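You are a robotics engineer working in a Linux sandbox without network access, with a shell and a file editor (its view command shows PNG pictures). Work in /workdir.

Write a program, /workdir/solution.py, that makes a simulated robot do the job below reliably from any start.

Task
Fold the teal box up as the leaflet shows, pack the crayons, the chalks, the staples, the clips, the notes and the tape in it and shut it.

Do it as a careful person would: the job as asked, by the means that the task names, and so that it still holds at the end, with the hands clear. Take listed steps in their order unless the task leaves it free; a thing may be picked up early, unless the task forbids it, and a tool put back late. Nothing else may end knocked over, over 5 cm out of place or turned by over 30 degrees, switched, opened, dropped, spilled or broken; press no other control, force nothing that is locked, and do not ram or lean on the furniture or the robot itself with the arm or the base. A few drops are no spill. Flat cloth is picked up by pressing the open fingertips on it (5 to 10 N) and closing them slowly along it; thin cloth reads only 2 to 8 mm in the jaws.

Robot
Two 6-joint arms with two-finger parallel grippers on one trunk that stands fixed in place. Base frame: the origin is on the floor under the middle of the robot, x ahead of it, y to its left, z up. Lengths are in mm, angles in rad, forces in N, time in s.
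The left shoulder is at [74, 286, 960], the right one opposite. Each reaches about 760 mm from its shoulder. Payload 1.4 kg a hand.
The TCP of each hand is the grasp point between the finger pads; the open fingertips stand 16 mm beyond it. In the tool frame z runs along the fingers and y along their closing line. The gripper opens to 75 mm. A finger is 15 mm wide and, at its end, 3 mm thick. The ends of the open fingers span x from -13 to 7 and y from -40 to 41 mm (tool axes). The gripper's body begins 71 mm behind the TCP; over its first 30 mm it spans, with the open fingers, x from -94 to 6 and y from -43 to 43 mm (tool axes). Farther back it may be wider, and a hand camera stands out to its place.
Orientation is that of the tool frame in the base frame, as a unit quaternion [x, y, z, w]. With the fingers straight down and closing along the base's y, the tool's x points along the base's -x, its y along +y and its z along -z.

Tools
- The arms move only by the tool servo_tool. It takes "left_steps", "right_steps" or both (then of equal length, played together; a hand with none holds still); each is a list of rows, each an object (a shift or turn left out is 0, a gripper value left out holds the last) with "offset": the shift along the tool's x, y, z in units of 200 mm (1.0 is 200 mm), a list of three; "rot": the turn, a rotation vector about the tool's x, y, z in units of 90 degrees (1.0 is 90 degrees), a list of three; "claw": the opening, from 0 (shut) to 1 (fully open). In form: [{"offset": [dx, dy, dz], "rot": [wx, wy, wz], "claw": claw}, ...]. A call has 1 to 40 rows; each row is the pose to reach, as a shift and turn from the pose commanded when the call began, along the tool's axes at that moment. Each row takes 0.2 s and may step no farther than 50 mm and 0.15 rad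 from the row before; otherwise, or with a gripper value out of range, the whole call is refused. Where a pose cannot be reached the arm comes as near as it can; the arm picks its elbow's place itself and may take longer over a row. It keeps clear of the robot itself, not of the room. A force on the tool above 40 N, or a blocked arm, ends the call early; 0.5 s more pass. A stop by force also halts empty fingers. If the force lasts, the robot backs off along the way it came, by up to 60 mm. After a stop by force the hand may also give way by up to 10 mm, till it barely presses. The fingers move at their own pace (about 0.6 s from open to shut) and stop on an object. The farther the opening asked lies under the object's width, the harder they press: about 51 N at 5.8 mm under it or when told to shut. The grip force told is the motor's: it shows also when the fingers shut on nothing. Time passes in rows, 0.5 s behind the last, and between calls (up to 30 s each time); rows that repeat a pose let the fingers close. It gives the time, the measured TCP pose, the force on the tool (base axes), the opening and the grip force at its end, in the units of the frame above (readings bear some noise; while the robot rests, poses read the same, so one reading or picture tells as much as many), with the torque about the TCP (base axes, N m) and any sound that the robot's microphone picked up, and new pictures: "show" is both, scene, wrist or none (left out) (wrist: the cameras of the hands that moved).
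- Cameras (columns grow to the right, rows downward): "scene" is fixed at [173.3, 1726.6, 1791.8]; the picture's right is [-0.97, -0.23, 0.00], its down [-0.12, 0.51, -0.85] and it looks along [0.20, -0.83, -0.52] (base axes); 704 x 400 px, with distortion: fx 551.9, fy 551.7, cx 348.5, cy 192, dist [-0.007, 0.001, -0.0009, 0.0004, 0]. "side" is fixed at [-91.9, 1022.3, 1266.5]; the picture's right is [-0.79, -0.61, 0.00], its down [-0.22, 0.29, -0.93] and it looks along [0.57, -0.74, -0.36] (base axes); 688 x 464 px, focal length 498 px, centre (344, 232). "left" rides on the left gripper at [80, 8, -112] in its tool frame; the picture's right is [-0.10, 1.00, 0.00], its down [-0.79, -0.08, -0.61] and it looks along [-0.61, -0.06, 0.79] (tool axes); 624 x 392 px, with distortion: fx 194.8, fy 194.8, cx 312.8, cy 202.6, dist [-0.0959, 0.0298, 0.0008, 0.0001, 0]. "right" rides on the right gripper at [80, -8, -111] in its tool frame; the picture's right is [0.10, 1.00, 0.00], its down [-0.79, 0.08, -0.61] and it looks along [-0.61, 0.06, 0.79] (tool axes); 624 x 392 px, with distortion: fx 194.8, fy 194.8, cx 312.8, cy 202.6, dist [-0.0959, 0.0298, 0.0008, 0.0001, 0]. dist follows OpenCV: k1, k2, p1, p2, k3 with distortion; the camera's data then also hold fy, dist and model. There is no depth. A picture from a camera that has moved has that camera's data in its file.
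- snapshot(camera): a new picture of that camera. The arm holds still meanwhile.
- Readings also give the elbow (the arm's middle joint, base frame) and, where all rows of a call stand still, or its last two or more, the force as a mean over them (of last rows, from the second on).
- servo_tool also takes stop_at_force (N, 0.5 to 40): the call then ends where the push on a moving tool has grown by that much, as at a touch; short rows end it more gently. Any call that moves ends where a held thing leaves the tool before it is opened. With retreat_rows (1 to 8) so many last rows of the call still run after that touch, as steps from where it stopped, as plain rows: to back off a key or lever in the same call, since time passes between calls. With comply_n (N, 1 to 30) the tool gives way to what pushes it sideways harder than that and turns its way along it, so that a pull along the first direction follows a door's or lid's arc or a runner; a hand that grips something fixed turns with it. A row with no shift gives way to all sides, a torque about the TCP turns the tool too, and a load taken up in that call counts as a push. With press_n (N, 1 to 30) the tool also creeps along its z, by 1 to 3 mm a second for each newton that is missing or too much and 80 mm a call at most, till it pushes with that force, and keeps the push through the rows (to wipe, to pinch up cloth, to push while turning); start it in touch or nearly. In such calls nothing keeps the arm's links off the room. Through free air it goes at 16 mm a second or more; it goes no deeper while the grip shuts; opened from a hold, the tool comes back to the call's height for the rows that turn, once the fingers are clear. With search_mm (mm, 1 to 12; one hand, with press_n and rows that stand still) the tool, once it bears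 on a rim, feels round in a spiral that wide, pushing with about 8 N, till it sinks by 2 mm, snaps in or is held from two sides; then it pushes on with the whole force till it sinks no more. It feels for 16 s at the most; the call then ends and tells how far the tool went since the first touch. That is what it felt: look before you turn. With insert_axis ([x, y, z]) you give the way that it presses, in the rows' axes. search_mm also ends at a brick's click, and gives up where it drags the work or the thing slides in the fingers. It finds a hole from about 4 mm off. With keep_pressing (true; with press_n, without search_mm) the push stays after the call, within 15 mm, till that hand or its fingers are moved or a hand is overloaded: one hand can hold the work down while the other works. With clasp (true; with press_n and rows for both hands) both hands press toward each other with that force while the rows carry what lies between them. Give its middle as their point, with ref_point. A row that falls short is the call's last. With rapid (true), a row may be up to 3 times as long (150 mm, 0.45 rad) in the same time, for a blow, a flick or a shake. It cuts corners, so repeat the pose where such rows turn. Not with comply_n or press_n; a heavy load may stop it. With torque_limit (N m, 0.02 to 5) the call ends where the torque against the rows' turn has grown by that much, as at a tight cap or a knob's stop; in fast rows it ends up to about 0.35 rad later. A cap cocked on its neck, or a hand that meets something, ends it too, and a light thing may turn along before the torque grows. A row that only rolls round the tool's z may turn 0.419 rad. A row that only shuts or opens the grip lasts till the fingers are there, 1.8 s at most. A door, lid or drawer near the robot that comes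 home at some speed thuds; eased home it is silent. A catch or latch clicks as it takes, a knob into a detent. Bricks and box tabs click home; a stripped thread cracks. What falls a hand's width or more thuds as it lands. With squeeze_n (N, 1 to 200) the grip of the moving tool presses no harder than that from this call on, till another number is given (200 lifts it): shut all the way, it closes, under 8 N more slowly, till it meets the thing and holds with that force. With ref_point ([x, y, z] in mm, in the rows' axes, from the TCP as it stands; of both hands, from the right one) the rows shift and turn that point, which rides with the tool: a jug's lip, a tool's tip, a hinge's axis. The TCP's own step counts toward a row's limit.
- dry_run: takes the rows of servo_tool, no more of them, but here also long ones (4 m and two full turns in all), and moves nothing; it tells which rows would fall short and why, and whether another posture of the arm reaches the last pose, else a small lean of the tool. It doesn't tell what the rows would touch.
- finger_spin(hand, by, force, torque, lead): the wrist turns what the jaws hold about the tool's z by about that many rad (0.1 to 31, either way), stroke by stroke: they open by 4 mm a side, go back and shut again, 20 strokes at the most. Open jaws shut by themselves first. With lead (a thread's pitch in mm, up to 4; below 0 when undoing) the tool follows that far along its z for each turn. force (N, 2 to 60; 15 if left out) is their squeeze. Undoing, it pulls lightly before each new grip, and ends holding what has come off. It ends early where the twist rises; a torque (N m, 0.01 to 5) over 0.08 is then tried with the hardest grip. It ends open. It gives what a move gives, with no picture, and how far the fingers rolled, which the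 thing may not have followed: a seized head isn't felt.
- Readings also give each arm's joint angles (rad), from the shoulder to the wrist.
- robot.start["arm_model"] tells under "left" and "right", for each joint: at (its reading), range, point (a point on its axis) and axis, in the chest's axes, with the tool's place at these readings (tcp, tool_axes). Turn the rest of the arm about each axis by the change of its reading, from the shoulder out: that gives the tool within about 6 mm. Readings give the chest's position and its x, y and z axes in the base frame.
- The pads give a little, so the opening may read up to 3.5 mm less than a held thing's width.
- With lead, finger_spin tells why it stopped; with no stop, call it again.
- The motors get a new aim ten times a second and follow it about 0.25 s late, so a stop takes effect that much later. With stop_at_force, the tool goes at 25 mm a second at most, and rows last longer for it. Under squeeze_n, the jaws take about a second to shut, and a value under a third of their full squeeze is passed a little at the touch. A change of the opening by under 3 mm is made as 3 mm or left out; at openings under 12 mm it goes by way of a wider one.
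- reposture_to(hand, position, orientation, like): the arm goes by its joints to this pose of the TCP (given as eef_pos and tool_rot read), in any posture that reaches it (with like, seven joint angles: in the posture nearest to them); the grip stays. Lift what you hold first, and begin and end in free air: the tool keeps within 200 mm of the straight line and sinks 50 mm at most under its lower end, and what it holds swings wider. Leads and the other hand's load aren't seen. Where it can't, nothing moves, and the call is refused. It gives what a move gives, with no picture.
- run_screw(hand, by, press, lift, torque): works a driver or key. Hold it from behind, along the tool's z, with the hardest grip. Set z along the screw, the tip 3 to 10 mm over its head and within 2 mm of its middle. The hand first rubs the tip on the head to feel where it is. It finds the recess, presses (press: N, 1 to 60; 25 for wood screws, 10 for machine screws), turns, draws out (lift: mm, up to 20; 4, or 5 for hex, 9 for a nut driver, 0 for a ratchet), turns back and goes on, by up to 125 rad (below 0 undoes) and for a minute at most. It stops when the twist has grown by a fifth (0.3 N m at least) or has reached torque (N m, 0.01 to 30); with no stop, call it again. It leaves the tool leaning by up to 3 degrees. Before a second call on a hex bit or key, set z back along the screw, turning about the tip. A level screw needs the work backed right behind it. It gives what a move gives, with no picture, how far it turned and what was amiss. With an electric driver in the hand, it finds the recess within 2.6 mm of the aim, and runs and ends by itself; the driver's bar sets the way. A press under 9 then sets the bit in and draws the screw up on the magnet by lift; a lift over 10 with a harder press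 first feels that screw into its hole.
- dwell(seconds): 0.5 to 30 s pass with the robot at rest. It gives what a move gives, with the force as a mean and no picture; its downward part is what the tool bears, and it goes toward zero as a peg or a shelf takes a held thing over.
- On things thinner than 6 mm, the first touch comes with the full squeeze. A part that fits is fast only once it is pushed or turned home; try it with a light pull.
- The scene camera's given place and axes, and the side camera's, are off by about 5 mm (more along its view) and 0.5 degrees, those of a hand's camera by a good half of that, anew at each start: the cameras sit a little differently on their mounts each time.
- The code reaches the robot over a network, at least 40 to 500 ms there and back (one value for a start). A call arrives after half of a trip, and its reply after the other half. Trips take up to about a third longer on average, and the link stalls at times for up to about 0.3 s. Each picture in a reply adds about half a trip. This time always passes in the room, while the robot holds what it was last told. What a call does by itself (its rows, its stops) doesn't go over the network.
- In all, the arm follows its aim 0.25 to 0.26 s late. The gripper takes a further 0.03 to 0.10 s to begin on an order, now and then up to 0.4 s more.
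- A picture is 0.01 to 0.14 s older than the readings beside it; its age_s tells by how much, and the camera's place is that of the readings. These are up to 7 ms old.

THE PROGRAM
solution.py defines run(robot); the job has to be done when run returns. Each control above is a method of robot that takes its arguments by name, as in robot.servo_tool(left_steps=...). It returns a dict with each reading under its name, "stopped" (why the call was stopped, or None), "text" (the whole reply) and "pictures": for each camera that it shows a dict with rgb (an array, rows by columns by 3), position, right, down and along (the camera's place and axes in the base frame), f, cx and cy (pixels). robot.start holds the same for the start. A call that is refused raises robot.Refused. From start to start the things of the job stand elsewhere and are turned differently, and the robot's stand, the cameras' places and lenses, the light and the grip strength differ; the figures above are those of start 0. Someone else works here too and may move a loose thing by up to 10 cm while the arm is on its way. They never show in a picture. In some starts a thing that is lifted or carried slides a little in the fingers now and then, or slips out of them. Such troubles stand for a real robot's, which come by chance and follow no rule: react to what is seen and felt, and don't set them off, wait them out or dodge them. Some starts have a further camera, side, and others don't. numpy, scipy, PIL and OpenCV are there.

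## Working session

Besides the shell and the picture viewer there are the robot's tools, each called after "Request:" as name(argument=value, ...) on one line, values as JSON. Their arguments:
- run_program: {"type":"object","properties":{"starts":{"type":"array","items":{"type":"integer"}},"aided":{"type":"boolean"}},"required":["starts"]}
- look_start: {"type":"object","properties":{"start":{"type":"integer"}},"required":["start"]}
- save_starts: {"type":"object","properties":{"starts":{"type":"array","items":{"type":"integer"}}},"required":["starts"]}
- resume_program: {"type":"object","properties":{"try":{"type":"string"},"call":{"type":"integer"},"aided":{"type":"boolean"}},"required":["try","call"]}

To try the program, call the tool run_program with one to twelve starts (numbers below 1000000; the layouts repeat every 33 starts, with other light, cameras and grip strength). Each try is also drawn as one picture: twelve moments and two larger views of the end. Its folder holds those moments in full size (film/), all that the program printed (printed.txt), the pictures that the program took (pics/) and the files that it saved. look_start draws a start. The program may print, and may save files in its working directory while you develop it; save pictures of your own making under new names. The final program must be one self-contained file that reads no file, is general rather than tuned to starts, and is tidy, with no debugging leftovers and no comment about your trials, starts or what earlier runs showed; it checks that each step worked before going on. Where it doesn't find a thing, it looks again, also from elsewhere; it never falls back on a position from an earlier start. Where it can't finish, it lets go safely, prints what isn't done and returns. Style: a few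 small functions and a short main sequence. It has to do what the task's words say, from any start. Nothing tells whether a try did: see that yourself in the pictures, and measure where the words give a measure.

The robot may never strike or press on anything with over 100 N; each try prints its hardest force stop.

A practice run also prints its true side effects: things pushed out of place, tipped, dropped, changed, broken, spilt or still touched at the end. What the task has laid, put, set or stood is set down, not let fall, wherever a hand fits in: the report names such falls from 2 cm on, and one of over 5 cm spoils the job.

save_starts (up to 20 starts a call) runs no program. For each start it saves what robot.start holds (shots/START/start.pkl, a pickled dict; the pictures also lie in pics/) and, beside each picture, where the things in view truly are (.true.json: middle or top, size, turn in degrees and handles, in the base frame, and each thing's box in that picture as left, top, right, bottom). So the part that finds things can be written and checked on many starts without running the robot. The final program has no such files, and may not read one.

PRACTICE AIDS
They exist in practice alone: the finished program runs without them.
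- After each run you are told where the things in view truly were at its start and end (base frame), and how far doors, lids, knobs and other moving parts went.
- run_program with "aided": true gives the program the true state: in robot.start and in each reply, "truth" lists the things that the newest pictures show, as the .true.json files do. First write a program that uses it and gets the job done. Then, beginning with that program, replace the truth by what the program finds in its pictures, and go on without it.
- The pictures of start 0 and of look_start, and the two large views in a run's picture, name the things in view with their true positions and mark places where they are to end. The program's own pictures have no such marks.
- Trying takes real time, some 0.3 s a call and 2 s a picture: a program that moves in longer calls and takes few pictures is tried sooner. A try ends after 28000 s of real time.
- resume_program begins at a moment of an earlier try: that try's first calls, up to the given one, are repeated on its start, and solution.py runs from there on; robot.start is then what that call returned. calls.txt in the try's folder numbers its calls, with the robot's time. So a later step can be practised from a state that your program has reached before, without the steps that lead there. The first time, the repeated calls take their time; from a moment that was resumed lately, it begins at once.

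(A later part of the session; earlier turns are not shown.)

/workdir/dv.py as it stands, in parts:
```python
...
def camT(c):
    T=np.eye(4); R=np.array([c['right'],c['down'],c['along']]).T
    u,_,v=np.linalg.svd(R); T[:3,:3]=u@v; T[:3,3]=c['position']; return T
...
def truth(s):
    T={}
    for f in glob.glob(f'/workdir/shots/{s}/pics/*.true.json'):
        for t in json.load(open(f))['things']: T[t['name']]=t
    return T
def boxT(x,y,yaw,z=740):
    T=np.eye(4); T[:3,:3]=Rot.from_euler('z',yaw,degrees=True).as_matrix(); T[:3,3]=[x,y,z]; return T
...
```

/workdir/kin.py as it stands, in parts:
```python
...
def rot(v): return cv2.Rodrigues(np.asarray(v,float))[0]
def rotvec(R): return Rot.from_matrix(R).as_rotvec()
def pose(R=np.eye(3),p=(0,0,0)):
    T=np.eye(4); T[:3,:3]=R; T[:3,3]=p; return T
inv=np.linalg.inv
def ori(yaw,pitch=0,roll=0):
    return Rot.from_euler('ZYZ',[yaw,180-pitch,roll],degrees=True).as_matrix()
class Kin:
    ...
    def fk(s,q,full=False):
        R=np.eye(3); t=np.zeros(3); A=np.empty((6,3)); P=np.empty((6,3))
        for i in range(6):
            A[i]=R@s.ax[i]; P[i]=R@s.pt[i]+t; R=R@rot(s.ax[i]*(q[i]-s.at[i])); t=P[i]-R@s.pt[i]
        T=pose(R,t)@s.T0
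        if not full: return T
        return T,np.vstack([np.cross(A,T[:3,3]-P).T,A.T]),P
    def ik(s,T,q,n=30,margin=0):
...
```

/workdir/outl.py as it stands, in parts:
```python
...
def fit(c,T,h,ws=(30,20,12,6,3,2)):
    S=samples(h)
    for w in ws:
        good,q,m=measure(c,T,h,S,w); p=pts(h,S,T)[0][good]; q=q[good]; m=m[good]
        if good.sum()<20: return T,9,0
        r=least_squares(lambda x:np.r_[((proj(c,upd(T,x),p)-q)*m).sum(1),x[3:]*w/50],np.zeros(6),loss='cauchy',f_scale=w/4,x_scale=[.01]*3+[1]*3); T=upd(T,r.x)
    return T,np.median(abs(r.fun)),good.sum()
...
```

```bash
cd /workdir; ls -l --time-style=full-iso runs/004_start23/pics/001_left.png runs/004_start23/log.pkl runs/004_start31/pics/001_left.png runs/004_start31/log.pkl | cut -c30-; python3 - <<'E'
from dv import *
from kin import *
for s in (23,31):
    st,log=pickle.load(open(f'runs/004_start{s}/log.pkl','rb'))
    K={h:Kin(st['arm_model'][h]) for h in ('left','right')}
    for h in K:
        L=[l for l in log if l['h']==h]
        E=np.array([l['q']-np.array(l['r'][h+'_joint angles'])[J] for l in L])*1000
        D=np.array([l['q']-l['q0'] for l in L])*1000
        tau=np.array([K[h].fk(l['q'],True)[1].T@np.r_[np.array(l['r'][h+'_wrist_force'])/1000,l['r'][h+'_torque']] for l in L])
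        big=np.array([len(l['r']['pictures'])>0 for l in L])
        print(s,h)
        for j in range(6):
            ok=big&(abs(D[:,j])>60); A=np.c_[np.sign(D[ok,j]),np.ones(ok.sum())]; x=np.linalg.lstsq(A,E[ok,j],rcond=None)[0]
            k=np.polyfit(E[:,j]/1000,tau[:,j],1)
            print('  ',j,'fric,bias',x,'res',np.std(A@x-E[ok,j]).round(1),'kp',k,np.std(np.polyval(k,E[:,j]/1000)-tau[:,j]).round(3))
        if s==23 and h=='left':
            for l,e,d in list(zip(L,E,D))[6:26]: print(d.round(),e.round(),K[h].fk(l['q'])[:3,3]-l['r'][h+'_eef_pos'])
E
```

```text
4498 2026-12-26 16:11:13.030249437 +0000 runs/004_start23/log.pkl
1203 1970-01-01 00:00:00.000000000 +0000 runs/004_start23/pics/001_left.png
5085 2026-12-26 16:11:00.006249437 +0000 runs/004_start31/log.pkl
5186 1970-01-01 00:00:00.000000000 +0000 runs/004_start31/pics/001_left.png
23 left
   0 fric,bias [ 4.64 -0.02] res 2.1 kp [-15.24  -0.01] 0.235
   1 fric,bias [11.72  1.54] res 2.6 kp [11.04  0.1 ] 0.298
   2 fric,bias [10.27 -3.11] res 3.4 kp [-68.12  -0.04] 0.405
   3 fric,bias [10.08 -0.69] res 4.6 kp [ 0.56 -0.01] 0.514
   4 fric,bias [7.38 0.28] res 2.3 kp [0.56 0.01] 0.111
   5 fric,bias [5.93 0.2 ] res 2.9 kp [-3.49 -0.  ] 0.061
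[ 363.    6.   63. -696.  224.  864.] [  2.   9.   7. -20.   5.   1.] [ 0.   -1.4  -3.33]
[ -96.  119.  -43.  -66. -147.  374.] [ -6.  12. -12. -14.  -9.  10.] [ 4.53 -4.26  1.03]
[-302.   35. -287.  906.  -89. -326.] [ -1.   9. -15.  14.  -6.  -0.] [ 0.8  -0.97  0.86]
[-412.  -52.  277. -791. -233.  108.] [ -7. -10.  10. -18. -10.   7.] [1.57 0.54 2.94]
[-10. -29.  23.   8.  -6.  -8.] [ -7. -11.   9.  -3. -12.  -1.] [-1.21  1.05  2.84]
[  1. -15.  10.   5.   1.   1.] [ -6. -10.   7.   2. -11.  -0.] [-1.71  0.75  1.97]
[-13.   3. -11.  10.  -8. -11.] [ -5.  -7.  -4.   9. -12.  -6.] [0.13 0.63 3.35]
[  4. -11.  -9.  20.   2.   3.] [ -4. -11. -13.   9. -10.  -3.] [ 3.06 -0.56  8.13]
[  7. -39.  48. -11.   4.   6.] [ 0. -9. 10. -1. -6.  3.] [-2.79 -0.46  0.69]
[ -2. -19.  38. -19.  -1.  -1.] [ -1.  -9.   8. -11.  -7.   2.] [ 0.38 -0.69  2.84]
[ -0.   9. -26.  17.  -0.  -0.] [ -1.  -1. -15.   3.  -7.   1.] [ 4.29 -1.22  5.18]
[ -8.  28. -16. -11.  -5.  -7.] [ -5.  16. -10.  -8. -10.  -6.] [ 3.89 -0.31 -1.6 ]
[-23. -28.  37.  -5. -13. -19.] [ -6. -10.   5.  -6. -13.  -8.] [0.61 0.86 3.25]
[ -1. -10.  17.  -7.  -0.  -1.] [ -5.  -8.   8. -12. -11.  -6.] [0.27 0.68 2.28]
[ -2.  14. -18.   4.  -1.  -2.] [ -5.   4.  -9.  -8. -10.  -6.] [ 4.33 -0.25  2.55]
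[ -6.  -2.  27. -23.  -3.  -5.] [ -4.   2.  10. -12. -11.  -6.] [-1.15  0.4  -2.52]
[ 210.  106. -290.  455.  186. -263.] [  7.  11. -11.   9.  12.  -8.] [ 1.1  -0.78 -1.19]
[ 603.  209. -111.   29.   27. -559.] [  4.  19. -18.   8.   4. -10.] [ 0.74 -1.66 -2.48]
[-461.  -25. -104. -119.  192. -503.] [ -8. -12. -11. -10.  10.  -7.] [ 7.78  1.52 10.32]
[ 462. -115.  392.  -77.  -40.  -43.] [  1. -10.   0.   2.  -8.  -3.] [-0.8  -2.15  2.71]
23 right
   0 fric,bias [4.84 0.45] res 1.4 kp [-7.03  0.03] 0.225
   1 fric,bias [12.67 -0.63] res 3.3 kp [-0.45  0.05] 0.436
   2 fric,bias [ 7.97 -0.56] res 7.7 kp [-60.17  -0.1 ] 0.505
   3 fric,bias [ 8.94 -1.55] res 5.4 kp [15.09 -0.06] 0.552
   4 fric,bias [ 8.43 -0.02] res 2.3 kp [-0.88 -0.01] 0.093
   5 fric,bias [7.56 0.84] res 2.6 kp [-4.73  0.01] 0.071
31 left
   0 fric,bias [ 3.71 -1.13] res 2.9 kp [-7.84 -0.07] 0.26
   1 fric,bias [15.43 -1.8 ] res 4.4 kp [11.16  0.23] 0.418
   2 fric,bias [11.9  -0.89] res 8.2 kp [-57.47   0.34] 0.501
   3 fric,bias [9.19 0.01] res 5.6 kp [24.82  0.19] 0.58
   4 fric,bias [6.49 0.2 ] res 3.2 kp [-0.86  0.03] 0.11
   5 fric,bias [7.44 1.16] res 3.6 kp [-4.94 -0.  ] 0.063
31 right
   0 fric,bias [ 4.83 -1.73] res 2.4 kp [-37.49  -0.03] 0.258
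   1 fric,bias [13.46  4.19] res 4.3 kp [0.02 0.19] 0.395
   2 fric,bias [ 9.36 -6.49] res 5.6 kp [-58.18  -0.2 ] 0.515
   3 fric,bias [ 8.69 -0.02] res 3.9 kp [12.82  0.02] 0.571
   4 fric,bias [ 8.14 -0.46] res 2.6 kp [2.11 0.  ] 0.127
   5 fric,bias [ 8.49 -0.67] res 3.3 kp [-4.23  0.  ] 0.059
```

```bash
cd /workdir; cat > cal1.py <<'E'
from outl import *
from kin import *
H=np.array([(42,-169),(42,-172),(77,-172),(77,-169),(101.3,-169),(103.9,-119.1),(106.5,-119.1),(106.5,-74),(109.5,-74),(109.5,-129.4),(140,-129.4),(150,-109.7),(150,-70.7),(152,-70.7),(152,70.7),(150,70.7),(150,103.6),(140,123.3),(109.5,123.3),(109.5,74),(106.5,74),(106.5,119),(102.3,126),(112,130.5),(121,137),(130.5,149.5),(139.2,166.8),(139.2,236),(102.3,251.2),(102.3,257),(97.8,257),(85.4,294.1)],float)
out={}
for s in (23,31):
    st,log=pickle.load(open(f'runs/004_start{s}/log.pkl','rb')); b=truth(s)['teal box']; B=boxT(*b['centre'][:2],b['yaw'])
    for h in ('left','right'):
        D=[]
        for l in log:
            if l['h']==h and l['r']['pictures']:
                c=l['r']['pictures'][h]; T0=camT(c); T,e,n=fit(c,inv(B)@T0,H)
                if e<.3 and n>90: D.append((np.array(l['r'][h+'_joint angles'])[J],l['q']-l['q0'],T0,B@T,e,n,pose(Rot.from_quat(l['r'][h+'_tool_rot']).as_matrix(),l['r'][h+'_eef_pos']),l['q']))
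        out[s,h]=(st['arm_model'][h],D); print(s,h,len(D))
pickle.dump(out,open('cal1.pkl','wb'))
E
time python3 cal1.py; cat > cal2.py <<'E'
from dv import *
from kin import *
from scipy.optimize import least_squares
out=pickle.load(open('cal1.pkl','rb'))
def small(x): return pose(rot(x[:3]),x[3:6])
for (s,h),(m,D) in out.items():
    K=Kin(m); X=inv(D[0][6])@D[0][2]
    def grav(q):
        T,Jm,P=K.fk(q,True); A=Jm[3:].T; ms=[(1,(P[1]+P[2])/2,1.2),(2,(P[2]+P[3])/2,1.0),(3,(P[3]+P[4])/2,.45),(5,T[:3,3]+T[:3,:3]@[-35,0,-100],.9)]
        return np.array([sum(np.cross(p-P[j],[0,0,-9.81e-3*w])@A[j] for i,p,w in ms if i>=j) for j in range(6)])
    G=[grav(d[0]) for d in D]
    def res(x,use):
        o=[]
        for d,g in zip(D,G):
            dq=x[:6]+use[0]*x[6:12]*g+use[1]*x[12:18]*np.sign(d[1])+use[2]*x[18:24]*(d[0]-K.at)+use[5]*x[36:42]*np.tanh(g*5)
            T=small(x[30:36]*use[4])@K.fk(d[0]+dq)@small(x[24:30]*use[3]); Tt=d[3]@inv(X)
            o.append(np.r_[Tt[:3,3]-T[:3,3],rotvec(Tt[:3,:3]@T[:3,:3].T)*200])
        return np.array(o)
    pri=np.r_[[.05]*6,[.02]*6,[.01]*6,[.02]*6,[.01]*3,[3]*3,[.01]*3,[5]*3,[.01]*6]
    print(s,h,'raw',np.sqrt((res(np.zeros(42),[0]*6)**2).mean(0)))
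    for use in ([0,0,0,1,0,0],[1,0,0,1,0,0],[1,0,0,1,1,0],[1,1,0,1,1,0],[1,0,1,1,1,0],[1,0,0,1,1,1],[1,1,1,1,1,1]):
        r=least_squares(lambda x:np.r_[res(x,use).ravel(),x/pri],np.zeros(42),x_scale=pri,loss='soft_l1',max_nfev=8)
        print('  ',use,np.sqrt((res(r.x,use)**2).mean(0)))
    print((r.x.reshape(-1,6)*np.array([[1000]*6]*4+[[1000]*3+[1]*3]*2+[[1000]*6])).round(1))
E
time python3 cal2.py
```

```text
23 left 30
23 right 29
31 left 29
31 right 30
23 left raw [6.04 2.91 7.43 5.73 4.48 8.67]
   [0, 0, 0, 1, 0, 0] [0.99 1.96 1.68 0.8  0.62 0.74]
   [1, 0, 0, 1, 0, 0] [1.39 2.18 2.02 0.97 0.71 1.16]
   [1, 0, 0, 1, 1, 0] [1.24 1.67 1.25 1.   0.9  0.86]
   [1, 1, 0, 1, 1, 0] [1.09 1.25 1.18 0.94 0.89 0.93]
   [1, 0, 1, 1, 1, 0] [1.3  1.63 1.27 1.04 0.93 0.82]
   [1, 0, 0, 1, 1, 1] [1.24 1.67 1.25 1.   0.9  0.87]
   [1, 1, 1, 1, 1, 1] [1.14 1.25 1.17 1.01 0.94 0.77]
[[ -2.6 -26.8  -6.8 -21.    3.1  41.8]
 [ -0.    2.3   3.2   2.4   0.4  -0.1]
 [ -2.    0.3   0.4  -2.   -1.2  -0.9]
 [  1.6   4.   -3.5  -0.8  -0.7   0.1]
 [  0.5  -4.1  -1.2   1.6  -0.9  -0.7]
 [ -0.2  -7.3   1.9  -1.4   0.2   0.2]
 [  0.   -1.1  -0.3   0.    0.5  -0.1]]
23 right raw [3.85 1.88 2.38 0.61 4.82 1.35]
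   [0, 0, 0, 1, 0, 0] [1.27 1.5  0.89 0.77 0.58 0.98]
   [1, 0, 0, 1, 0, 0] [1.69 1.49 0.9  0.81 0.81 1.05]
   [1, 0, 0, 1, 1, 0] [1.86 1.52 0.71 0.65 0.66 1.  ]
   [1, 1, 0, 1, 1, 0] [1.19 0.95 0.54 0.54 0.58 0.79]
   [1, 0, 1, 1, 1, 0] [1.72 1.35 0.65 0.5  0.6  0.94]
   [1, 0, 0, 1, 1, 1] [1.86 1.52 0.71 0.65 0.66 1.  ]
   [1, 1, 1, 1, 1, 1] [1.17 0.86 0.5  0.46 0.61 0.78]
[[  3.5 -11.9  -1.5 -19.5  15.5  -0.1]
 [ -0.    0.9   1.5   2.4   0.2   0. ]
 [ -3.1  -1.   -0.4  -1.3  -1.4  -0.8]
 [ -0.3   1.9   1.2  -3.1  -2.5  -0. ]
 [  0.7   0.8  -0.1   1.3   0.1  -0.5]
 [  0.2  -4.5  -0.7  -0.7  -0.2  -0.1]
 [  0.   -0.5  -0.1  -0.2   0.2   0. ]]
31 left raw [ 2.72 11.6   8.12  7.72  9.05  7.88]
   [0, 0, 0, 1, 0, 0] [1.34 2.6  1.04 0.9  1.15 0.73]
   [1, 0, 0, 1, 0, 0] [1.5  2.8  3.22 1.17 1.35 0.71]
   [1, 0, 0, 1, 1, 0] [1.69 2.02 4.25 1.18 1.43 0.67]
   [1, 1, 0, 1, 1, 0] [1.63 1.87 4.48 1.11 1.33 0.59]
   [1, 0, 1, 1, 1, 0] [1.33 2.19 1.9  1.08 1.01 0.69]
   [1, 0, 0, 1, 1, 1] [1.68 2.02 4.29 1.2  1.47 0.67]
   [1, 1, 1, 1, 1, 1] [1.21 2.18 2.17 1.1  0.99 0.65]
[[-17.8   1.5  -1.4  30.9   4.4  18.7]
 [  0.    1.4   0.7   2.4  -0.   -0. ]
 [ -1.7  -0.5  -0.1  -0.1  -0.5  -0.1]
 [ -0.4  -0.5  -0.1  -3.   -0.2  -2.4]
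 [  0.1   1.5  -0.7   0.   -0.1  -0.2]
 [  2.9   3.3  -0.6   1.   -0.4   0.9]
 [ -0.    0.1  -0.1   1.1  -0.   -0. ]]
31 right raw [2.18 1.54 1.88 1.1  3.   3.71]
   [0, 0, 0, 1, 0, 0] [1.01 1.18 1.16 0.77 0.77 1.1 ]
   [1, 0, 0, 1, 0, 0] [0.87 1.21 1.07 0.75 0.57 1.07]
   [1, 0, 0, 1, 1, 0] [0.75 0.96 0.82 0.44 0.56 0.86]
   [1, 1, 0, 1, 1, 0] [0.61 0.7  0.77 0.49 0.52 0.49]
   [1, 0, 1, 1, 1, 0] [0.73 0.98 0.8  0.42 0.53 0.74]
   [1, 0, 0, 1, 1, 1] [0.75 0.95 0.82 0.42 0.54 0.84]
   [1, 1, 1, 1, 1, 1] [0.57 0.7  0.73 0.41 0.49 0.45]
[[ -5.1  16.7  -6.2 -16.5   9.5  23.8]
 [  0.   -0.6   1.9   9.    0.6  -0.8]
 [ -2.5  -0.9  -0.2   0.1  -1.2  -1.4]
 [  3.4   9.2   3.    5.7   2.4  -2.6]
 [ -4.   -5.8   1.5  -1.4  -1.4   1.4]
 [ -1.4 -14.5   4.8  11.3  -3.1   0.3]
 [  0.    0.6  -0.2   3.3   4.9  -1. ]]
real	0m11.084s
user	0m10.077s
sys	0m1.192s

real	2m27.535s
user	2m44.621s
sys	0m0.072s
```

```bash
cd /workdir; cat > xl.py <<'E'
"""experiment library (aided)"""
import os,pickle,time
from kin import *
import outl, dv
from scipy.optimize import least_squares
np.set_printoptions(precision=1,suppress=True,linewidth=200)
H=np.array([(42,-169),(42,-172),(77,-172),(77,-169),(101.3,-169),(103.9,-119.1),(106.5,-119.1),(106.5,-74),(109.5,-74),(109.5,-129.4),(140,-129.4),(150,-109.7),(150,-70.7),(152,-70.7),(152,70.7),(150,70.7),(150,103.6),(140,123.3),(109.5,123.3),(109.5,74),(106.5,74),(106.5,119),(102.3,126),(112,130.5),(121,137),(130.5,149.5),(139.2,166.8),(139.2,236),(102.3,251.2),(102.3,257),(97.8,257),(85.4,294.1)],float)
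FR=np.array([4.5,13,10,9,7.5,7.5])/1000
TIP=pose(p=(0,0,16))
def small(x): return pose(rot(x[:3]),x[3:6])
def rd(r,h): return pose(Rot.from_quat(r[h+'_tool_rot']).as_matrix(),r[h+'_eef_pos'])
class Arm:
    def __init__(s,st,h):
        s.h=h; s.K=Kin(st['arm_model'][h]); s.cmd=rd(st,h); s.q=np.array(st[h+'_joint angles'])[J]; s.x=np.zeros(12); s.lead=np.zeros(6)
        s.X=inv(rd(st,h))@dv.camT(st['pictures'][h]); s.claw=1.; s.goal=s.K.fk(s.q)@TIP; s.qr=s.q.copy()
    def true(s,q): return s.K.fk(q+s.x[:6])@TIP
def lerp(A,B,t): return pose(A[:3,:3]@rot(rotvec(A[:3,:3].T@B[:3,:3])*t),A[:3,3]+(B[:3,3]-A[:3,3])*t)
robot=None
class W:
    def __init__(s,st):
        s.A={h:Arm(st,h) for h in ('left','right')}; s.n=0; s.T={}; s.note(st); s.pics=[]
    def note(s,r):
        for t in r.get('truth',[]): s.T[t['name'].replace('teal box ','')]=t
        s.fresh={t['name'].replace('teal box ',''):t for t in r.get('truth',[])}
        for h,a in s.A.items():
            if h+'_joint angles' in r: a.qr=np.array(r[h+'_joint angles'])[J]
        s.r=r
    def call(s,f,**k):
        r=getattr(robot,f)(**k); s.n+=1; s.note(r); return r
    def rebox(s):
        b=s.T['teal box']; s.B=dv.boxT(*b['centre'][:2],b['yaw'])
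    def ang(s): return {k:round(t['now']) for k,t in s.fresh.items() if abs(t.get('now',0))>=1},[(t['centre'],t['yaw'],t['tilt']) for k,t in s.fresh.items() if k=='teal box']
    def tip(s,h): return inv(s.B)@s.A[h].true(s.A[h].qr)
    def go(s,left=None,right=None,step=25,show='none',tag=None,**kw):
        """each: list of (pose in box frame, claw)"""
        P={h:w for h,w in (('left',left),('right',right)) if w}
        rows={h:[] for h in P}; m=max(len(w) for w in P.values())
        for i in range(m):
            seg={}
            for h,w in P.items():
                a=s.A[h]; T,c=w[min(i,len(w)-1)]; seg[h]=(a.goal,a.goal if T is None else s.B@T,a.claw if c is None else c)
            n=max(int(np.ceil(max(np.linalg.norm(A[:3,3]-B[:3,3])/step,np.linalg.norm(rotvec(A[:3,:3].T@B[:3,:3]))/min(.11,step/100),1))) for A,B,c in seg.values())
            for h,(A,B,c) in seg.items():
                a=s.A[h]
                for k in range(n):
                    q,e=a.K.ik(lerp(A,B,(k+1)/n)@inv(TIP),a.q+a.x[:6],margin=0); q=np.clip(q-a.x[:6],a.K.lo+.015,a.K.hi-.015)
                    if e>2 and k==n-1: print('IK',h,round(e),q)
                    a.lead=np.clip(a.lead+(q-a.q)*3,-FR,FR); a.q=q; rows[h].append((a.K.fk(q+a.lead),c))
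                a.goal=B; a.claw=c
        N=len(next(iter(rows.values())))
        for i in range(0,N,40):
            k={h+'_steps':[{'offset':list((inv(s.A[h].cmd)@T)[:3,3]/200),'rot':list(rotvec((inv(s.A[h].cmd)@T)[:3,:3])/(np.pi/2)),'claw':c} for T,c in R[i:i+40]] for h,R in rows.items()}
            r=s.call('servo_tool',**k,**kw,show=show if i+40>=N else 'none')
            for h,R in rows.items(): s.A[h].cmd=R[i:i+40][-1][0]
            ex=[l for l in r['text'].split('\n') if not l.startswith(('left_','right_','chest','time_s','left joints','right joints'))]
            if ex or r['stopped']: print('  !',s.n,ex,r['stopped'])
        if tag is not None:
            print(s.n,tag,*[f"{h[0]} {s.tip(h)[:3,3]} F{np.array(r[h+'_wrist_force'])@s.B[:3,:3]} o{r[h+'_opening']}" for h in P],*(s.ang() if r['pictures'] else []))
            s.keep(tag,r)
        return r
    def keep(s,tag,r):
        for c,p in r['pictures'].items():
            im=np.ascontiguousarray(np.clip(p['rgb'][:,:,::-1]*1.5,0,255).astype(np.uint8)); cv2.putText(im,f'{s.n} {tag} {c}',(5,18),0,.6,(0,255,255),2)
            cv2.imwrite(f'k_{s.n:03d}_{c}.png',im)
    def snap(s,c,tag=''):
        r=s.call('snapshot',camera=c); s.keep(tag,r); print(s.n,tag,*s.ang()); return r
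    def aim(s,h,p,pitch=0,roll=0,yaw=None):
        """tip pose in the box frame; yaw None: away from the shoulder"""
        if yaw is None:
            d=(s.B@np.r_[p,1])[:2]-s.A[h].K.pt[0][:2]; yaw=np.degrees(np.arctan2(d[1],d[0])-np.arctan2(s.B[1,0],s.B[0,0]))
        return pose(ori(yaw,pitch,roll),p)
    def calib(s,h):
        a=s.A[h]; D=[]; g=1 if h=='left' else -1
        for p,pi,ro in (((-60*g,60,140),15,0),((-60*g,60,90),15,60*g),((0,0,70),35,10*g),((-20*g,40,90),25,-50*g),((-100*g,0,80),5,0)):
            r=s.go(**{h:[(s.aim(h,p,pi,ro),0)]},show='wrist',step=35); c=r['pictures'][h]; T,e,n=outl.fit(c,inv(s.B)@dv.camT(c),H)
            if e<.35 and n>80: D.append((a.qr,s.B@T@inv(a.X)))
        def res(x):
            o=[]
            for q,Tt in D:
                T=a.K.fk(q+x[:6])@small(x[6:]); o+=[Tt[:3,3]-T[:3,3],rotvec(Tt[:3,:3]@T[:3,:3].T)*200]
            return np.concatenate(o+[x/np.r_[[.05]*6,[.004]*3,[2]*3]])
        r=least_squares(res,np.zeros(12)); a.x=r.x; a.goal=a.true(a.q); print(h,len(D),r.x*np.r_[[1000]*9,1,1,1],np.std(r.fun).round(2))
    def save(s):
        pickle.dump(s,open(f'st_{s.n}.pkl','wb')); print('saved',s.n)
def begin(rb,src=None):
    global robot; robot=rb
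    if src:
        w=pickle.load(open(f'/workdir/runs/{src[0]}/st_{src[1]}.pkl','rb')); return w
    w=W(rb.start); w.rebox(); return w
E
cat > mont.py <<'E'
import sys,glob,cv2,numpy as np
d=sorted(glob.glob('/workdir/runs/'+sys.argv[1]+'*'))[-1]; pat=sys.argv[2] if len(sys.argv)>2 else 'k_*'; n=int(sys.argv[3]) if len(sys.argv)>3 else 3; sc=float(sys.argv[4]) if len(sys.argv)>4 else 1
fs=sorted(sum((glob.glob(d+'/'+p+'.png') for p in pat.split(',')),[])); ims=[cv2.resize(cv2.imread(f),(int(624*sc),int(392*sc)),interpolation=cv2.INTER_AREA if sc<1 else cv2.INTER_CUBIC) for f in fs]
while len(ims)%n: ims.append(ims[0]*0)
cv2.imwrite('/workdir/v/a.png',np.vstack([np.hstack(ims[i:i+n]) for i in range(0,len(ims),n)])); print(d,len(fs))
E
cat > solution.py <<'E'
import sys; sys.path.insert(0,'/workdir')
from xl import *
def run(robot):
    w=begin(robot)
    w.calib('left'); w.go(left=[(w.aim('left',(-200,0,120),5),0)])
    w.calib('right'); w.save()
    # look at the left fingers with the right camera
    R=pose(ori(180,45,0),(40,0,70))
    w.go(left=[(pose(ori(90,20,0),(-110,0,110)),0)],right=[(R,1)],show='wrist',tag='fing')
    w.go(left=[(pose(ori(90,20,0),(-110,0,60)),0)],right=[(R,1)],show='wrist',tag='fing')
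    w.go(left=[(pose(ori(90,20,-90),(-110,0,60)),.3)],right=[(R,1)],show='wrist',tag='fing')
    w.go(left=[(pose(ori(90,0,0),(-110,0,20)),0)],right=[(pose(ori(180,45,0),(-20,0,100)),1)],show='wrist',tag='fing')
E
```

```text
(no output)
```

Request:
run_program(starts=[23], aided=true)

```text
start 23: the program ran to its end; ended at 44 s after 15 calls; force stops 0; side effects: none; picture: runs/005_start23/film.png
truly, at the start (base frame, mm): teal box middle [334.0, 74.0, 741.0], turned -91.0 degrees; crayons middle [527.0, -373.0, 761.0], turned 170.0 degrees; teal box inside top [336.0, 74.0, 743.0], turned -91.0 degrees; chalks middle [419.0, -354.0, 761.0], turned 170.0 degrees; staples middle [542.0, -286.0, 760.0], turned 170.0 degrees; clips middle [434.0, -267.0, 761.0], turned 170.0 degrees; notes middle [558.0, -200.0, 761.0], turned 170.0 degrees; tape middle [449.0, -181.0, 761.0], turned 170.0 degrees; teal box right front ear middle [233.0, -53.0, 741.0], turned to -0.0 degrees (shut 90.0, open 0.0); teal box right side middle [332.0, -55.0, 741.0], turned to 0.0 degrees (shut 90.0, open 0.0); teal box front wall middle [238.0, 76.0, 741.0], turned to -0.0 degrees (shut 90.0, open 0.0); teal box wall top middle [212.0, 76.0, 741.0], turned to -0.0 degrees (shut 90.0, open 0.0); teal box inner wall middle [186.0, 76.0, 741.0], turned to -0.0 degrees (shut 90.0, open 0.0); teal box right back ear middle [428.0, -57.0, 741.0], turned to 0.0 degrees (shut 90.0, open 0.0); teal box back wall middle [431.0, 72.0, 741.0], turned to -0.0 degrees (shut 90.0, open 0.0); teal box left front ear middle [237.0, 205.0, 741.0], turned to -0.0 degrees (shut 90.0, open 0.0)
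truly, at the end (base frame, mm): teal box middle [334.0, 74.0, 741.0], turned -91.0 degrees; crayons middle [527.0, -373.0, 761.0], turned 170.0 degrees; teal box inside top [336.0, 74.0, 743.0], turned -91.0 degrees; chalks middle [419.0, -354.0, 761.0], turned 170.0 degrees; staples middle [542.0, -286.0, 760.0], turned 170.0 degrees; clips middle [434.0, -267.0, 761.0], turned 170.0 degrees; notes middle [558.0, -200.0, 761.0], turned 170.0 degrees; tape middle [449.0, -181.0, 761.0], turned 170.0 degrees; teal box left side middle [337.0, 203.0, 741.0], turned to 0.0 degrees (shut 90.0, open 0.0); teal box left back ear middle [433.0, 201.0, 741.0], turned to 0.0 degrees (shut 90.0, open 0.0); teal box left front ear middle [237.0, 205.0, 741.0], turned to -0.0 degrees (shut 90.0, open 0.0); teal box front wall middle [238.0, 76.0, 741.0], turned to -0.0 degrees (shut 90.0, open 0.0); teal box back wall middle [431.0, 72.0, 741.0], turned to -0.0 degrees (shut 90.0, open 0.0); teal box wall top middle [212.0, 76.0, 741.0], turned to -0.0 degrees (shut 90.0, open 0.0); teal box right side middle [332.0, -55.0, 741.0], turned to 0.0 degrees (shut 90.0, open 0.0); teal box inner wall middle [186.0, 76.0, 741.0], turned to -0.0 degrees (shut 90.0, open 0.0)
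truly, parts that move: teal box right front ear turns from 90 (shut) to 0 (open) degrees: -0 at the start, -0 to -0 on the way, -0 at the end; teal box right side turns from 90 (shut) to 0 (open) degrees: 0 at the start, 0 to 0 on the way, 0 at the end; teal box front wall turns from 90 (shut) to 0 (open) degrees: -0 at the start, -0 to -0 on the way, -0 at the end; teal box wall top turns from 90 (shut) to 0 (open) degrees: -0 at the start, -0 to -0 on the way, -0 at the end; teal box inner wall turns from 90 (shut) to 0 (open) degrees: -0 at the start, -0 to -0 on the way, -0 at the end; teal box right back ear turns from 90 (shut) to 0 (open) degrees: 0 at the start, 0 to 0 on the way, 0 at the end; teal box back wall turns from 90 (shut) to 0 (open) degrees: -0 at the start, -0 to -0 on the way, -0 at the end; teal box left front ear turns from 90 (shut) to 0 (open) degrees: -0 at the start, -0 to -0 on the way, -0 at the end
left 5 [  4.5 -38.8  35.4 -28.2   5.2  49.8   0.8  -1.7  -0.2   1.8  -0.4  -3.5] 0.7
right 5 [  9.9 -14.8  20.4 -24.5  21.3   7.8   0.5   1.3   0.2   2.9  -0.7  -1.8] 0.71
saved 11
12 fing l [-110.1   -0.5  110.6] F[1.1 3.1 0.9] o0.0 r [40.3 -0.5 69.7] F[-1.2  0.8  1.3] o74.4 {} [([334.0, 74.0, 741.0], -91.0, 0)]
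13 fing l [-109.9   -0.7   59.4] F[1.1 1.2 0.6] o0.0 r [40.3 -0.5 69.7] F[-0.3 -0.7  0.5] o74.4 {} [([334.0, 74.0, 741.0], -91.0, 0)]
14 fing l [-109.9    0.2   60.5] F[-0.   2.4 -1.3] o21.9 r [40.7 -0.9 68.6] F[-0.6 -0.1  2.4] o74.4 {} [([334.0, 74.0, 741.0], -91.0, 0)]
15 fing l [-110.4   -1.7   19.9] F[-0.1 -2.9  0.6] o0.0 r [-19.2  -0.6  99.1] F[ 1.8 -1.3  0.6] o74.4 {} [([334.0, 74.0, 741.0], -91.0, 0)]
```

```bash
cd /workdir; python3 mont.py 005 'k_*right' 2 1.5
```

```text
/workdir/runs/005_start23 4
```

View /workdir/v/a.png

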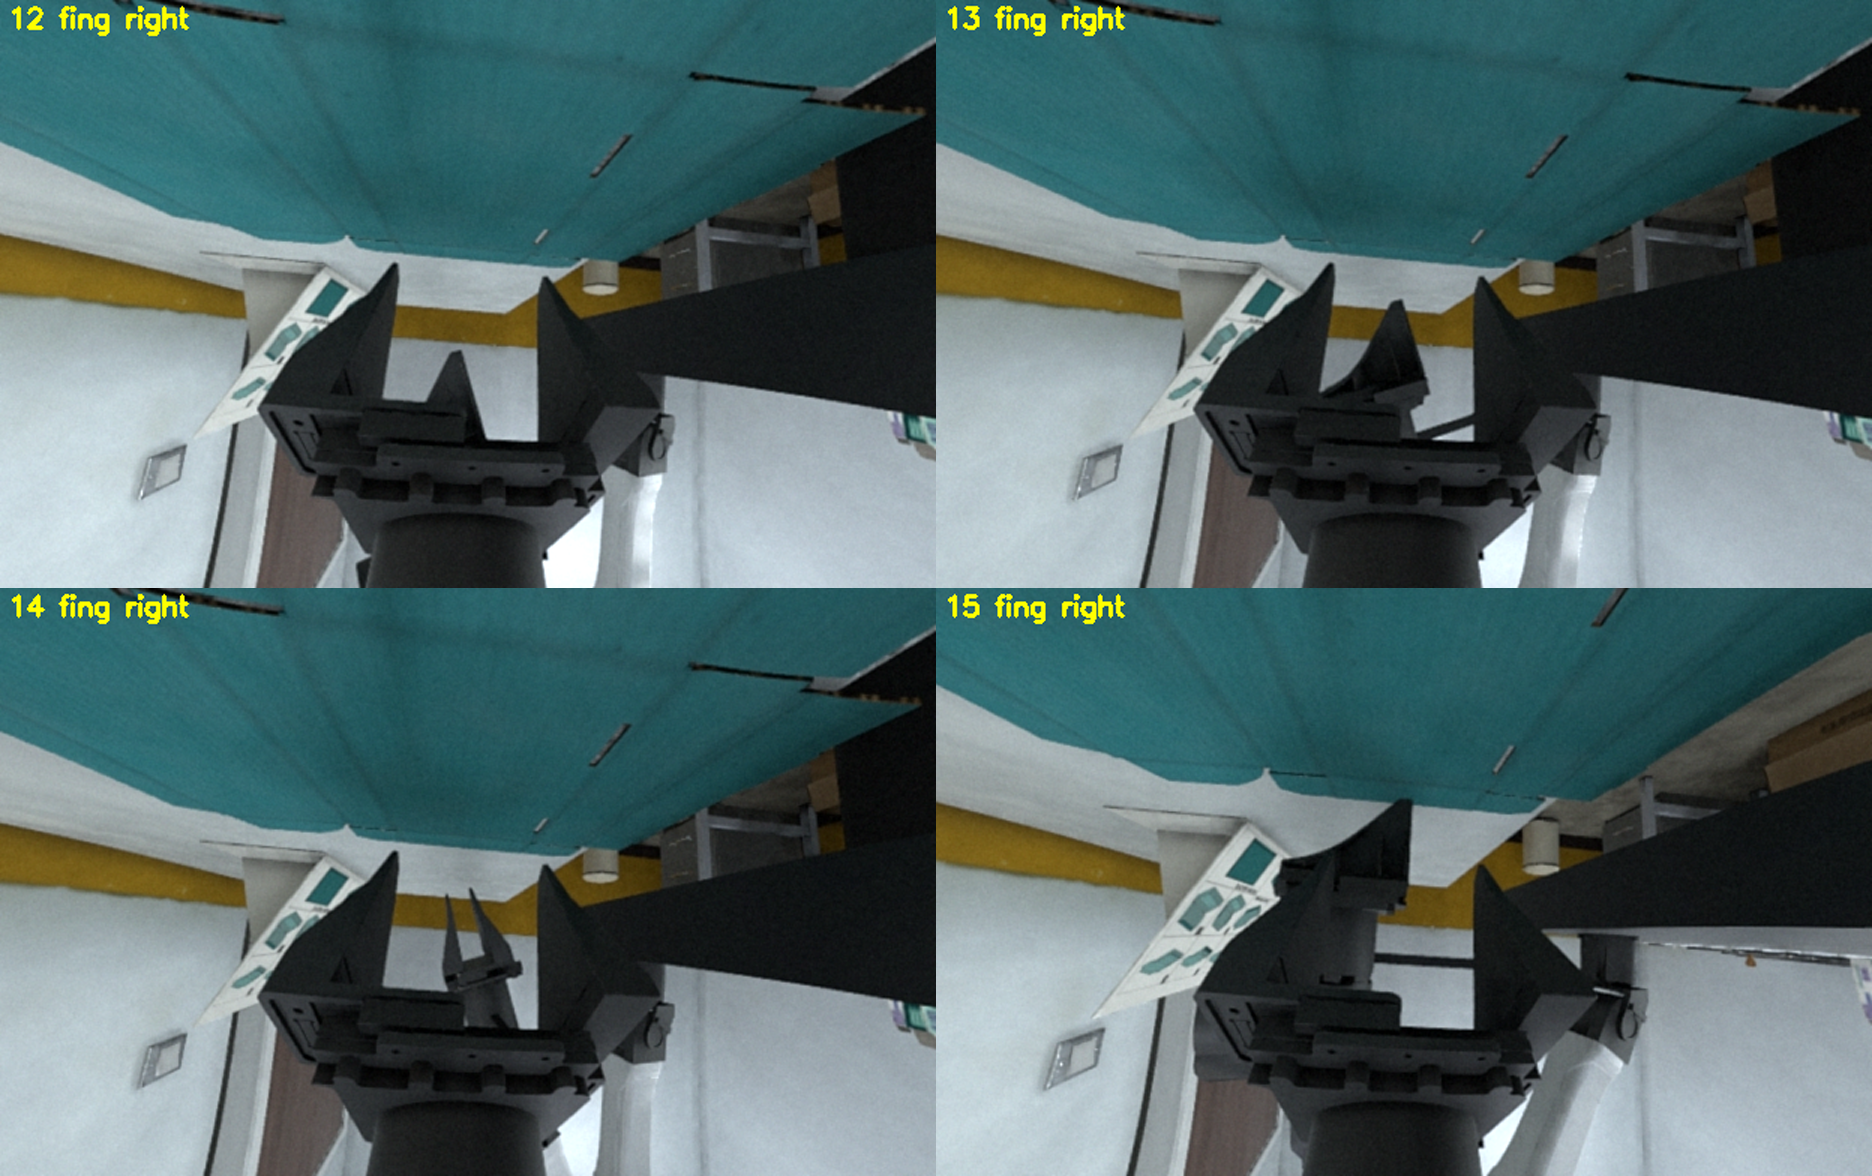

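```bash
cd /workdir; cat >> xl.py <<'E'
def hand(p,heading,lx=0,ly=0):
    """tip at p; heading: where the fin side faces; lx, ly: how the fingers point, degrees from straight down"""
    z=np.array([np.tan(np.radians(lx)),np.tan(np.radians(ly)),-1]); z/=np.linalg.norm(z); a=np.cross([0,0,-1],z); n=np.linalg.norm(a)
    return pose(rot(a/max(n,1e-9)*np.arcsin(n))@ori(heading),p)
def cs(a): return np.cos(np.radians(a)),np.sin(np.radians(a))
E
cat > solution.py <<'E'
import sys; sys.path.insert(0,'/workdir')
from xl import *
def run(robot):
    w=begin(robot,('005_start23',11))
    w.go(left=[(hand((-168,0,30),90,25,10),0),(hand((-168,0,6),90,25,10),0)],right=[(hand((40,0,40),170,-35,10),0),(hand((40,0,8),170,-35,10),0)],tag='near')
    for z in (3,0,-4,-8): w.go(right=[(hand((40,0,z),170,-35,10),0)],tag=f'press{z}')
    for z in (2,0,-2,-4): w.go(left=[(hand((-168,0,z),90,25,10),0)],tag=f'down{z}')
    w.save()
    for x in (-156,-150,-144): w.go(left=[(hand((x,0,-1),90,25,10),0)],step=5,tag=f'in{x}',show='wrist')
    def arc(a,r=36,l=25):
        c,s=cs(a); return (hand((-106.5-r*c-4*s,0,1.5+r*s-4*c),90,l,10),0)
    for a in (15,30,60,90): w.go(left=[arc(a-7),arc(a)],step=8,tag=f'arc{a}',show='wrist')
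    w.save()
    w.go(left=[arc(70),arc(40,40),arc(20,60),arc(15,80)],tag='rel',show='wrist')
    w.call('dwell',seconds=10); w.snap('left','later')
    w.save()
E
```

```text
(no output)
```

Request:
resume_program(try="runs/005_start23", call=11, aided=true)

```text
start 23: the program ran to its end; ended at 63 s after 19 calls; force stops 0; side effects: pack is still touched; picture: runs/006_start23/film.png
truly, at the start (base frame, mm): teal box middle [334.0, 74.0, 741.0], turned -91.0 degrees; crayons middle [527.0, -373.0, 761.0], turned 170.0 degrees; teal box inside top [336.0, 74.0, 743.0], turned -91.0 degrees; chalks middle [419.0, -354.0, 761.0], turned 170.0 degrees; staples middle [542.0, -286.0, 760.0], turned 170.0 degrees; clips middle [434.0, -267.0, 761.0], turned 170.0 degrees; notes middle [558.0, -200.0, 761.0], turned 170.0 degrees; tape middle [449.0, -181.0, 761.0], turned 170.0 degrees; teal box right front ear middle [233.0, -53.0, 741.0], turned to -0.0 degrees (shut 90.0, open 0.0); teal box right side middle [332.0, -55.0, 741.0], turned to 0.0 degrees (shut 90.0, open 0.0); teal box front wall middle [238.0, 76.0, 741.0], turned to -0.0 degrees (shut 90.0, open 0.0); teal box wall top middle [212.0, 76.0, 741.0], turned to -0.0 degrees (shut 90.0, open 0.0); teal box inner wall middle [186.0, 76.0, 741.0], turned to -0.0 degrees (shut 90.0, open 0.0); teal box right back ear middle [428.0, -57.0, 741.0], turned to 0.0 degrees (shut 90.0, open 0.0); teal box back wall middle [431.0, 72.0, 741.0], turned to -0.0 degrees (shut 90.0, open 0.0); teal box left front ear middle [237.0, 205.0, 741.0], turned to -0.0 degrees (shut 90.0, open 0.0)
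truly, at the end (base frame, mm): teal box middle [340.0, 82.0, 741.0], turned -91.0 degrees; crayons middle [527.0, -373.0, 761.0], turned 170.0 degrees; teal box inside top [342.0, 81.0, 743.0], turned -91.0 degrees; chalks middle [419.0, -354.0, 761.0], turned 170.0 degrees; staples middle [542.0, -286.0, 760.0], turned 170.0 degrees; clips middle [434.0, -267.0, 761.0], turned 170.0 degrees; notes middle [558.0, -200.0, 761.0], turned 170.0 degrees; tape middle [449.0, -181.0, 761.0], turned 170.0 degrees; teal box left side middle [342.0, 211.0, 742.0], turned to 0.7 degrees (shut 90.0, open 0.0); teal box right side middle [338.0, -48.0, 742.0], turned to 0.0 degrees (shut 90.0, open 0.0); teal box front wall middle [243.0, 83.0, 742.0], turned to 0.0 degrees (shut 90.0, open 0.0); teal box back wall middle [437.0, 80.0, 741.0], turned to 0.0 degrees (shut 90.0, open 0.0); teal box left front ear middle [243.0, 212.0, 742.0], turned to 0.2 degrees (shut 90.0, open 0.0); teal box left back ear middle [438.0, 209.0, 742.0], turned to 0.1 degrees (shut 90.0, open 0.0); teal box right front ear middle [238.0, -46.0, 742.0], turned to 0.0 degrees (shut 90.0, open 0.0); teal box right back ear middle [434.0, -49.0, 742.0], turned to 0.0 degrees (shut 90.0, open 0.0)
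truly, parts that move: teal box right front ear turns from 90 (shut) to 0 (open) degrees: -0 at the start, -0 to -0 on the way, 0 at the end; teal box right side turns from 90 (shut) to 0 (open) degrees: 0 at the start, 0 to 0 on the way, 0 at the end; teal box front wall turns from 90 (shut) to 0 (open) degrees: -0 at the start, -0 to -0 on the way, 0 at the end; teal box wall top turns from 90 (shut) to 0 (open) degrees: -0 at the start, -0 to -0 on the way, -0 at the end; teal box inner wall turns from 90 (shut) to 0 (open) degrees: -0 at the start, -0 to -0 on the way, -0 at the end; teal box right back ear turns from 90 (shut) to 0 (open) degrees: 0 at the start, 0 to 0 on the way, 0 at the end; teal box back wall turns from 90 (shut) to 0 (open) degrees: -0 at the start, -0 to -0 on the way, 0 at the end; teal box left front ear turns from 90 (shut) to 0 (open) degrees: -0 at the start, -0 to 0.2 on the way, 0.2 at the end
12 near l [-168.6   -2.3    4.7] F[0.1 0.1 1.1] o0.0 r [40.6 -0.8  7.7] F[-1. -0.  2.] o0.0
13 press3 r [38.9  1.   7.3] F[ 1.1 -0.2  3. ] o0.0
14 press0 r [37.7  1.6  6.7] F[ 0.8 -1.4  4. ] o0.0
15 press-4 r [34.9  2.7  6.4] F[ 0.9 -2.1  5.8] o0.0
16 press-8 r [32.   5.1  6.8] F[ 1.7 -1.3  7.8] o0.0
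17 down2 l [-168.8   -2.6    4.4] F[-0.8 -3.2  6.6] o0.0
18 down0 l [-168.    -2.3    4.9] F[-1.7 -2.1  7.6] o0.0
19 down-2 l [-167.8   -2.7    4.5] F[-1.9 -0.9 10.7] o0.0
20 down-4 l [-167.4   -2.8    4.4] F[-1.4 -1.7  8.9] o0.0
saved 20
21 in-156 l [-166.9   -2.4    4.7] F[-6.6  0.2  8.2] o0.0 {} [([340.0, 81.0, 741.0], -91.0, 0)]
22 in-150 l [-166.    -2.     4.6] F[-8.7 -1.1  9.6] o0.0 {} [([340.0, 81.0, 741.0], -91.0, 0)]
23 in-144 l [-163.9   -1.4    4.5] F[-9.9 -1.5 11. ] o0.0 {} [([340.0, 81.0, 741.0], -91.0, 0)]
24 arc15 l [-155.9   -0.8    5. ] F[-4.4 -1.4  0.3] o0.0 {} [([340.0, 81.0, 741.0], -91.0, 0)]
25 arc30 l [-144.4    0.    14. ] F[ 0.2  0.1 -1.8] o0.0 {} [([340.0, 81.0, 741.0], -91.0, 0)]
26 arc60 l [-130.3    0.9   30.2] F[-0.8  0.4 -2.1] o0.0 {} [([340.0, 81.0, 741.0], -91.0, 0)]
27 arc90 l [-110.9    0.6   38.4] F[-0.1 -1.  -0.5] o0.0 {} [([340.0, 81.0, 741.0], -91.0, 0)]
saved 27
28 rel l [-185.6   -0.4   18.9] F[ 1.3 -0.2  0. ] o0.0 {} [([340.0, 81.0, 741.0], -91.0, 0)]
30 later {} [([340.0, 81.0, 741.0], -91.0, 0)]
saved 30
```

```bash
cd /workdir; python3 mont.py 006 'k_*left' 3
```

```text
/workdir/runs/006_start23 9
```

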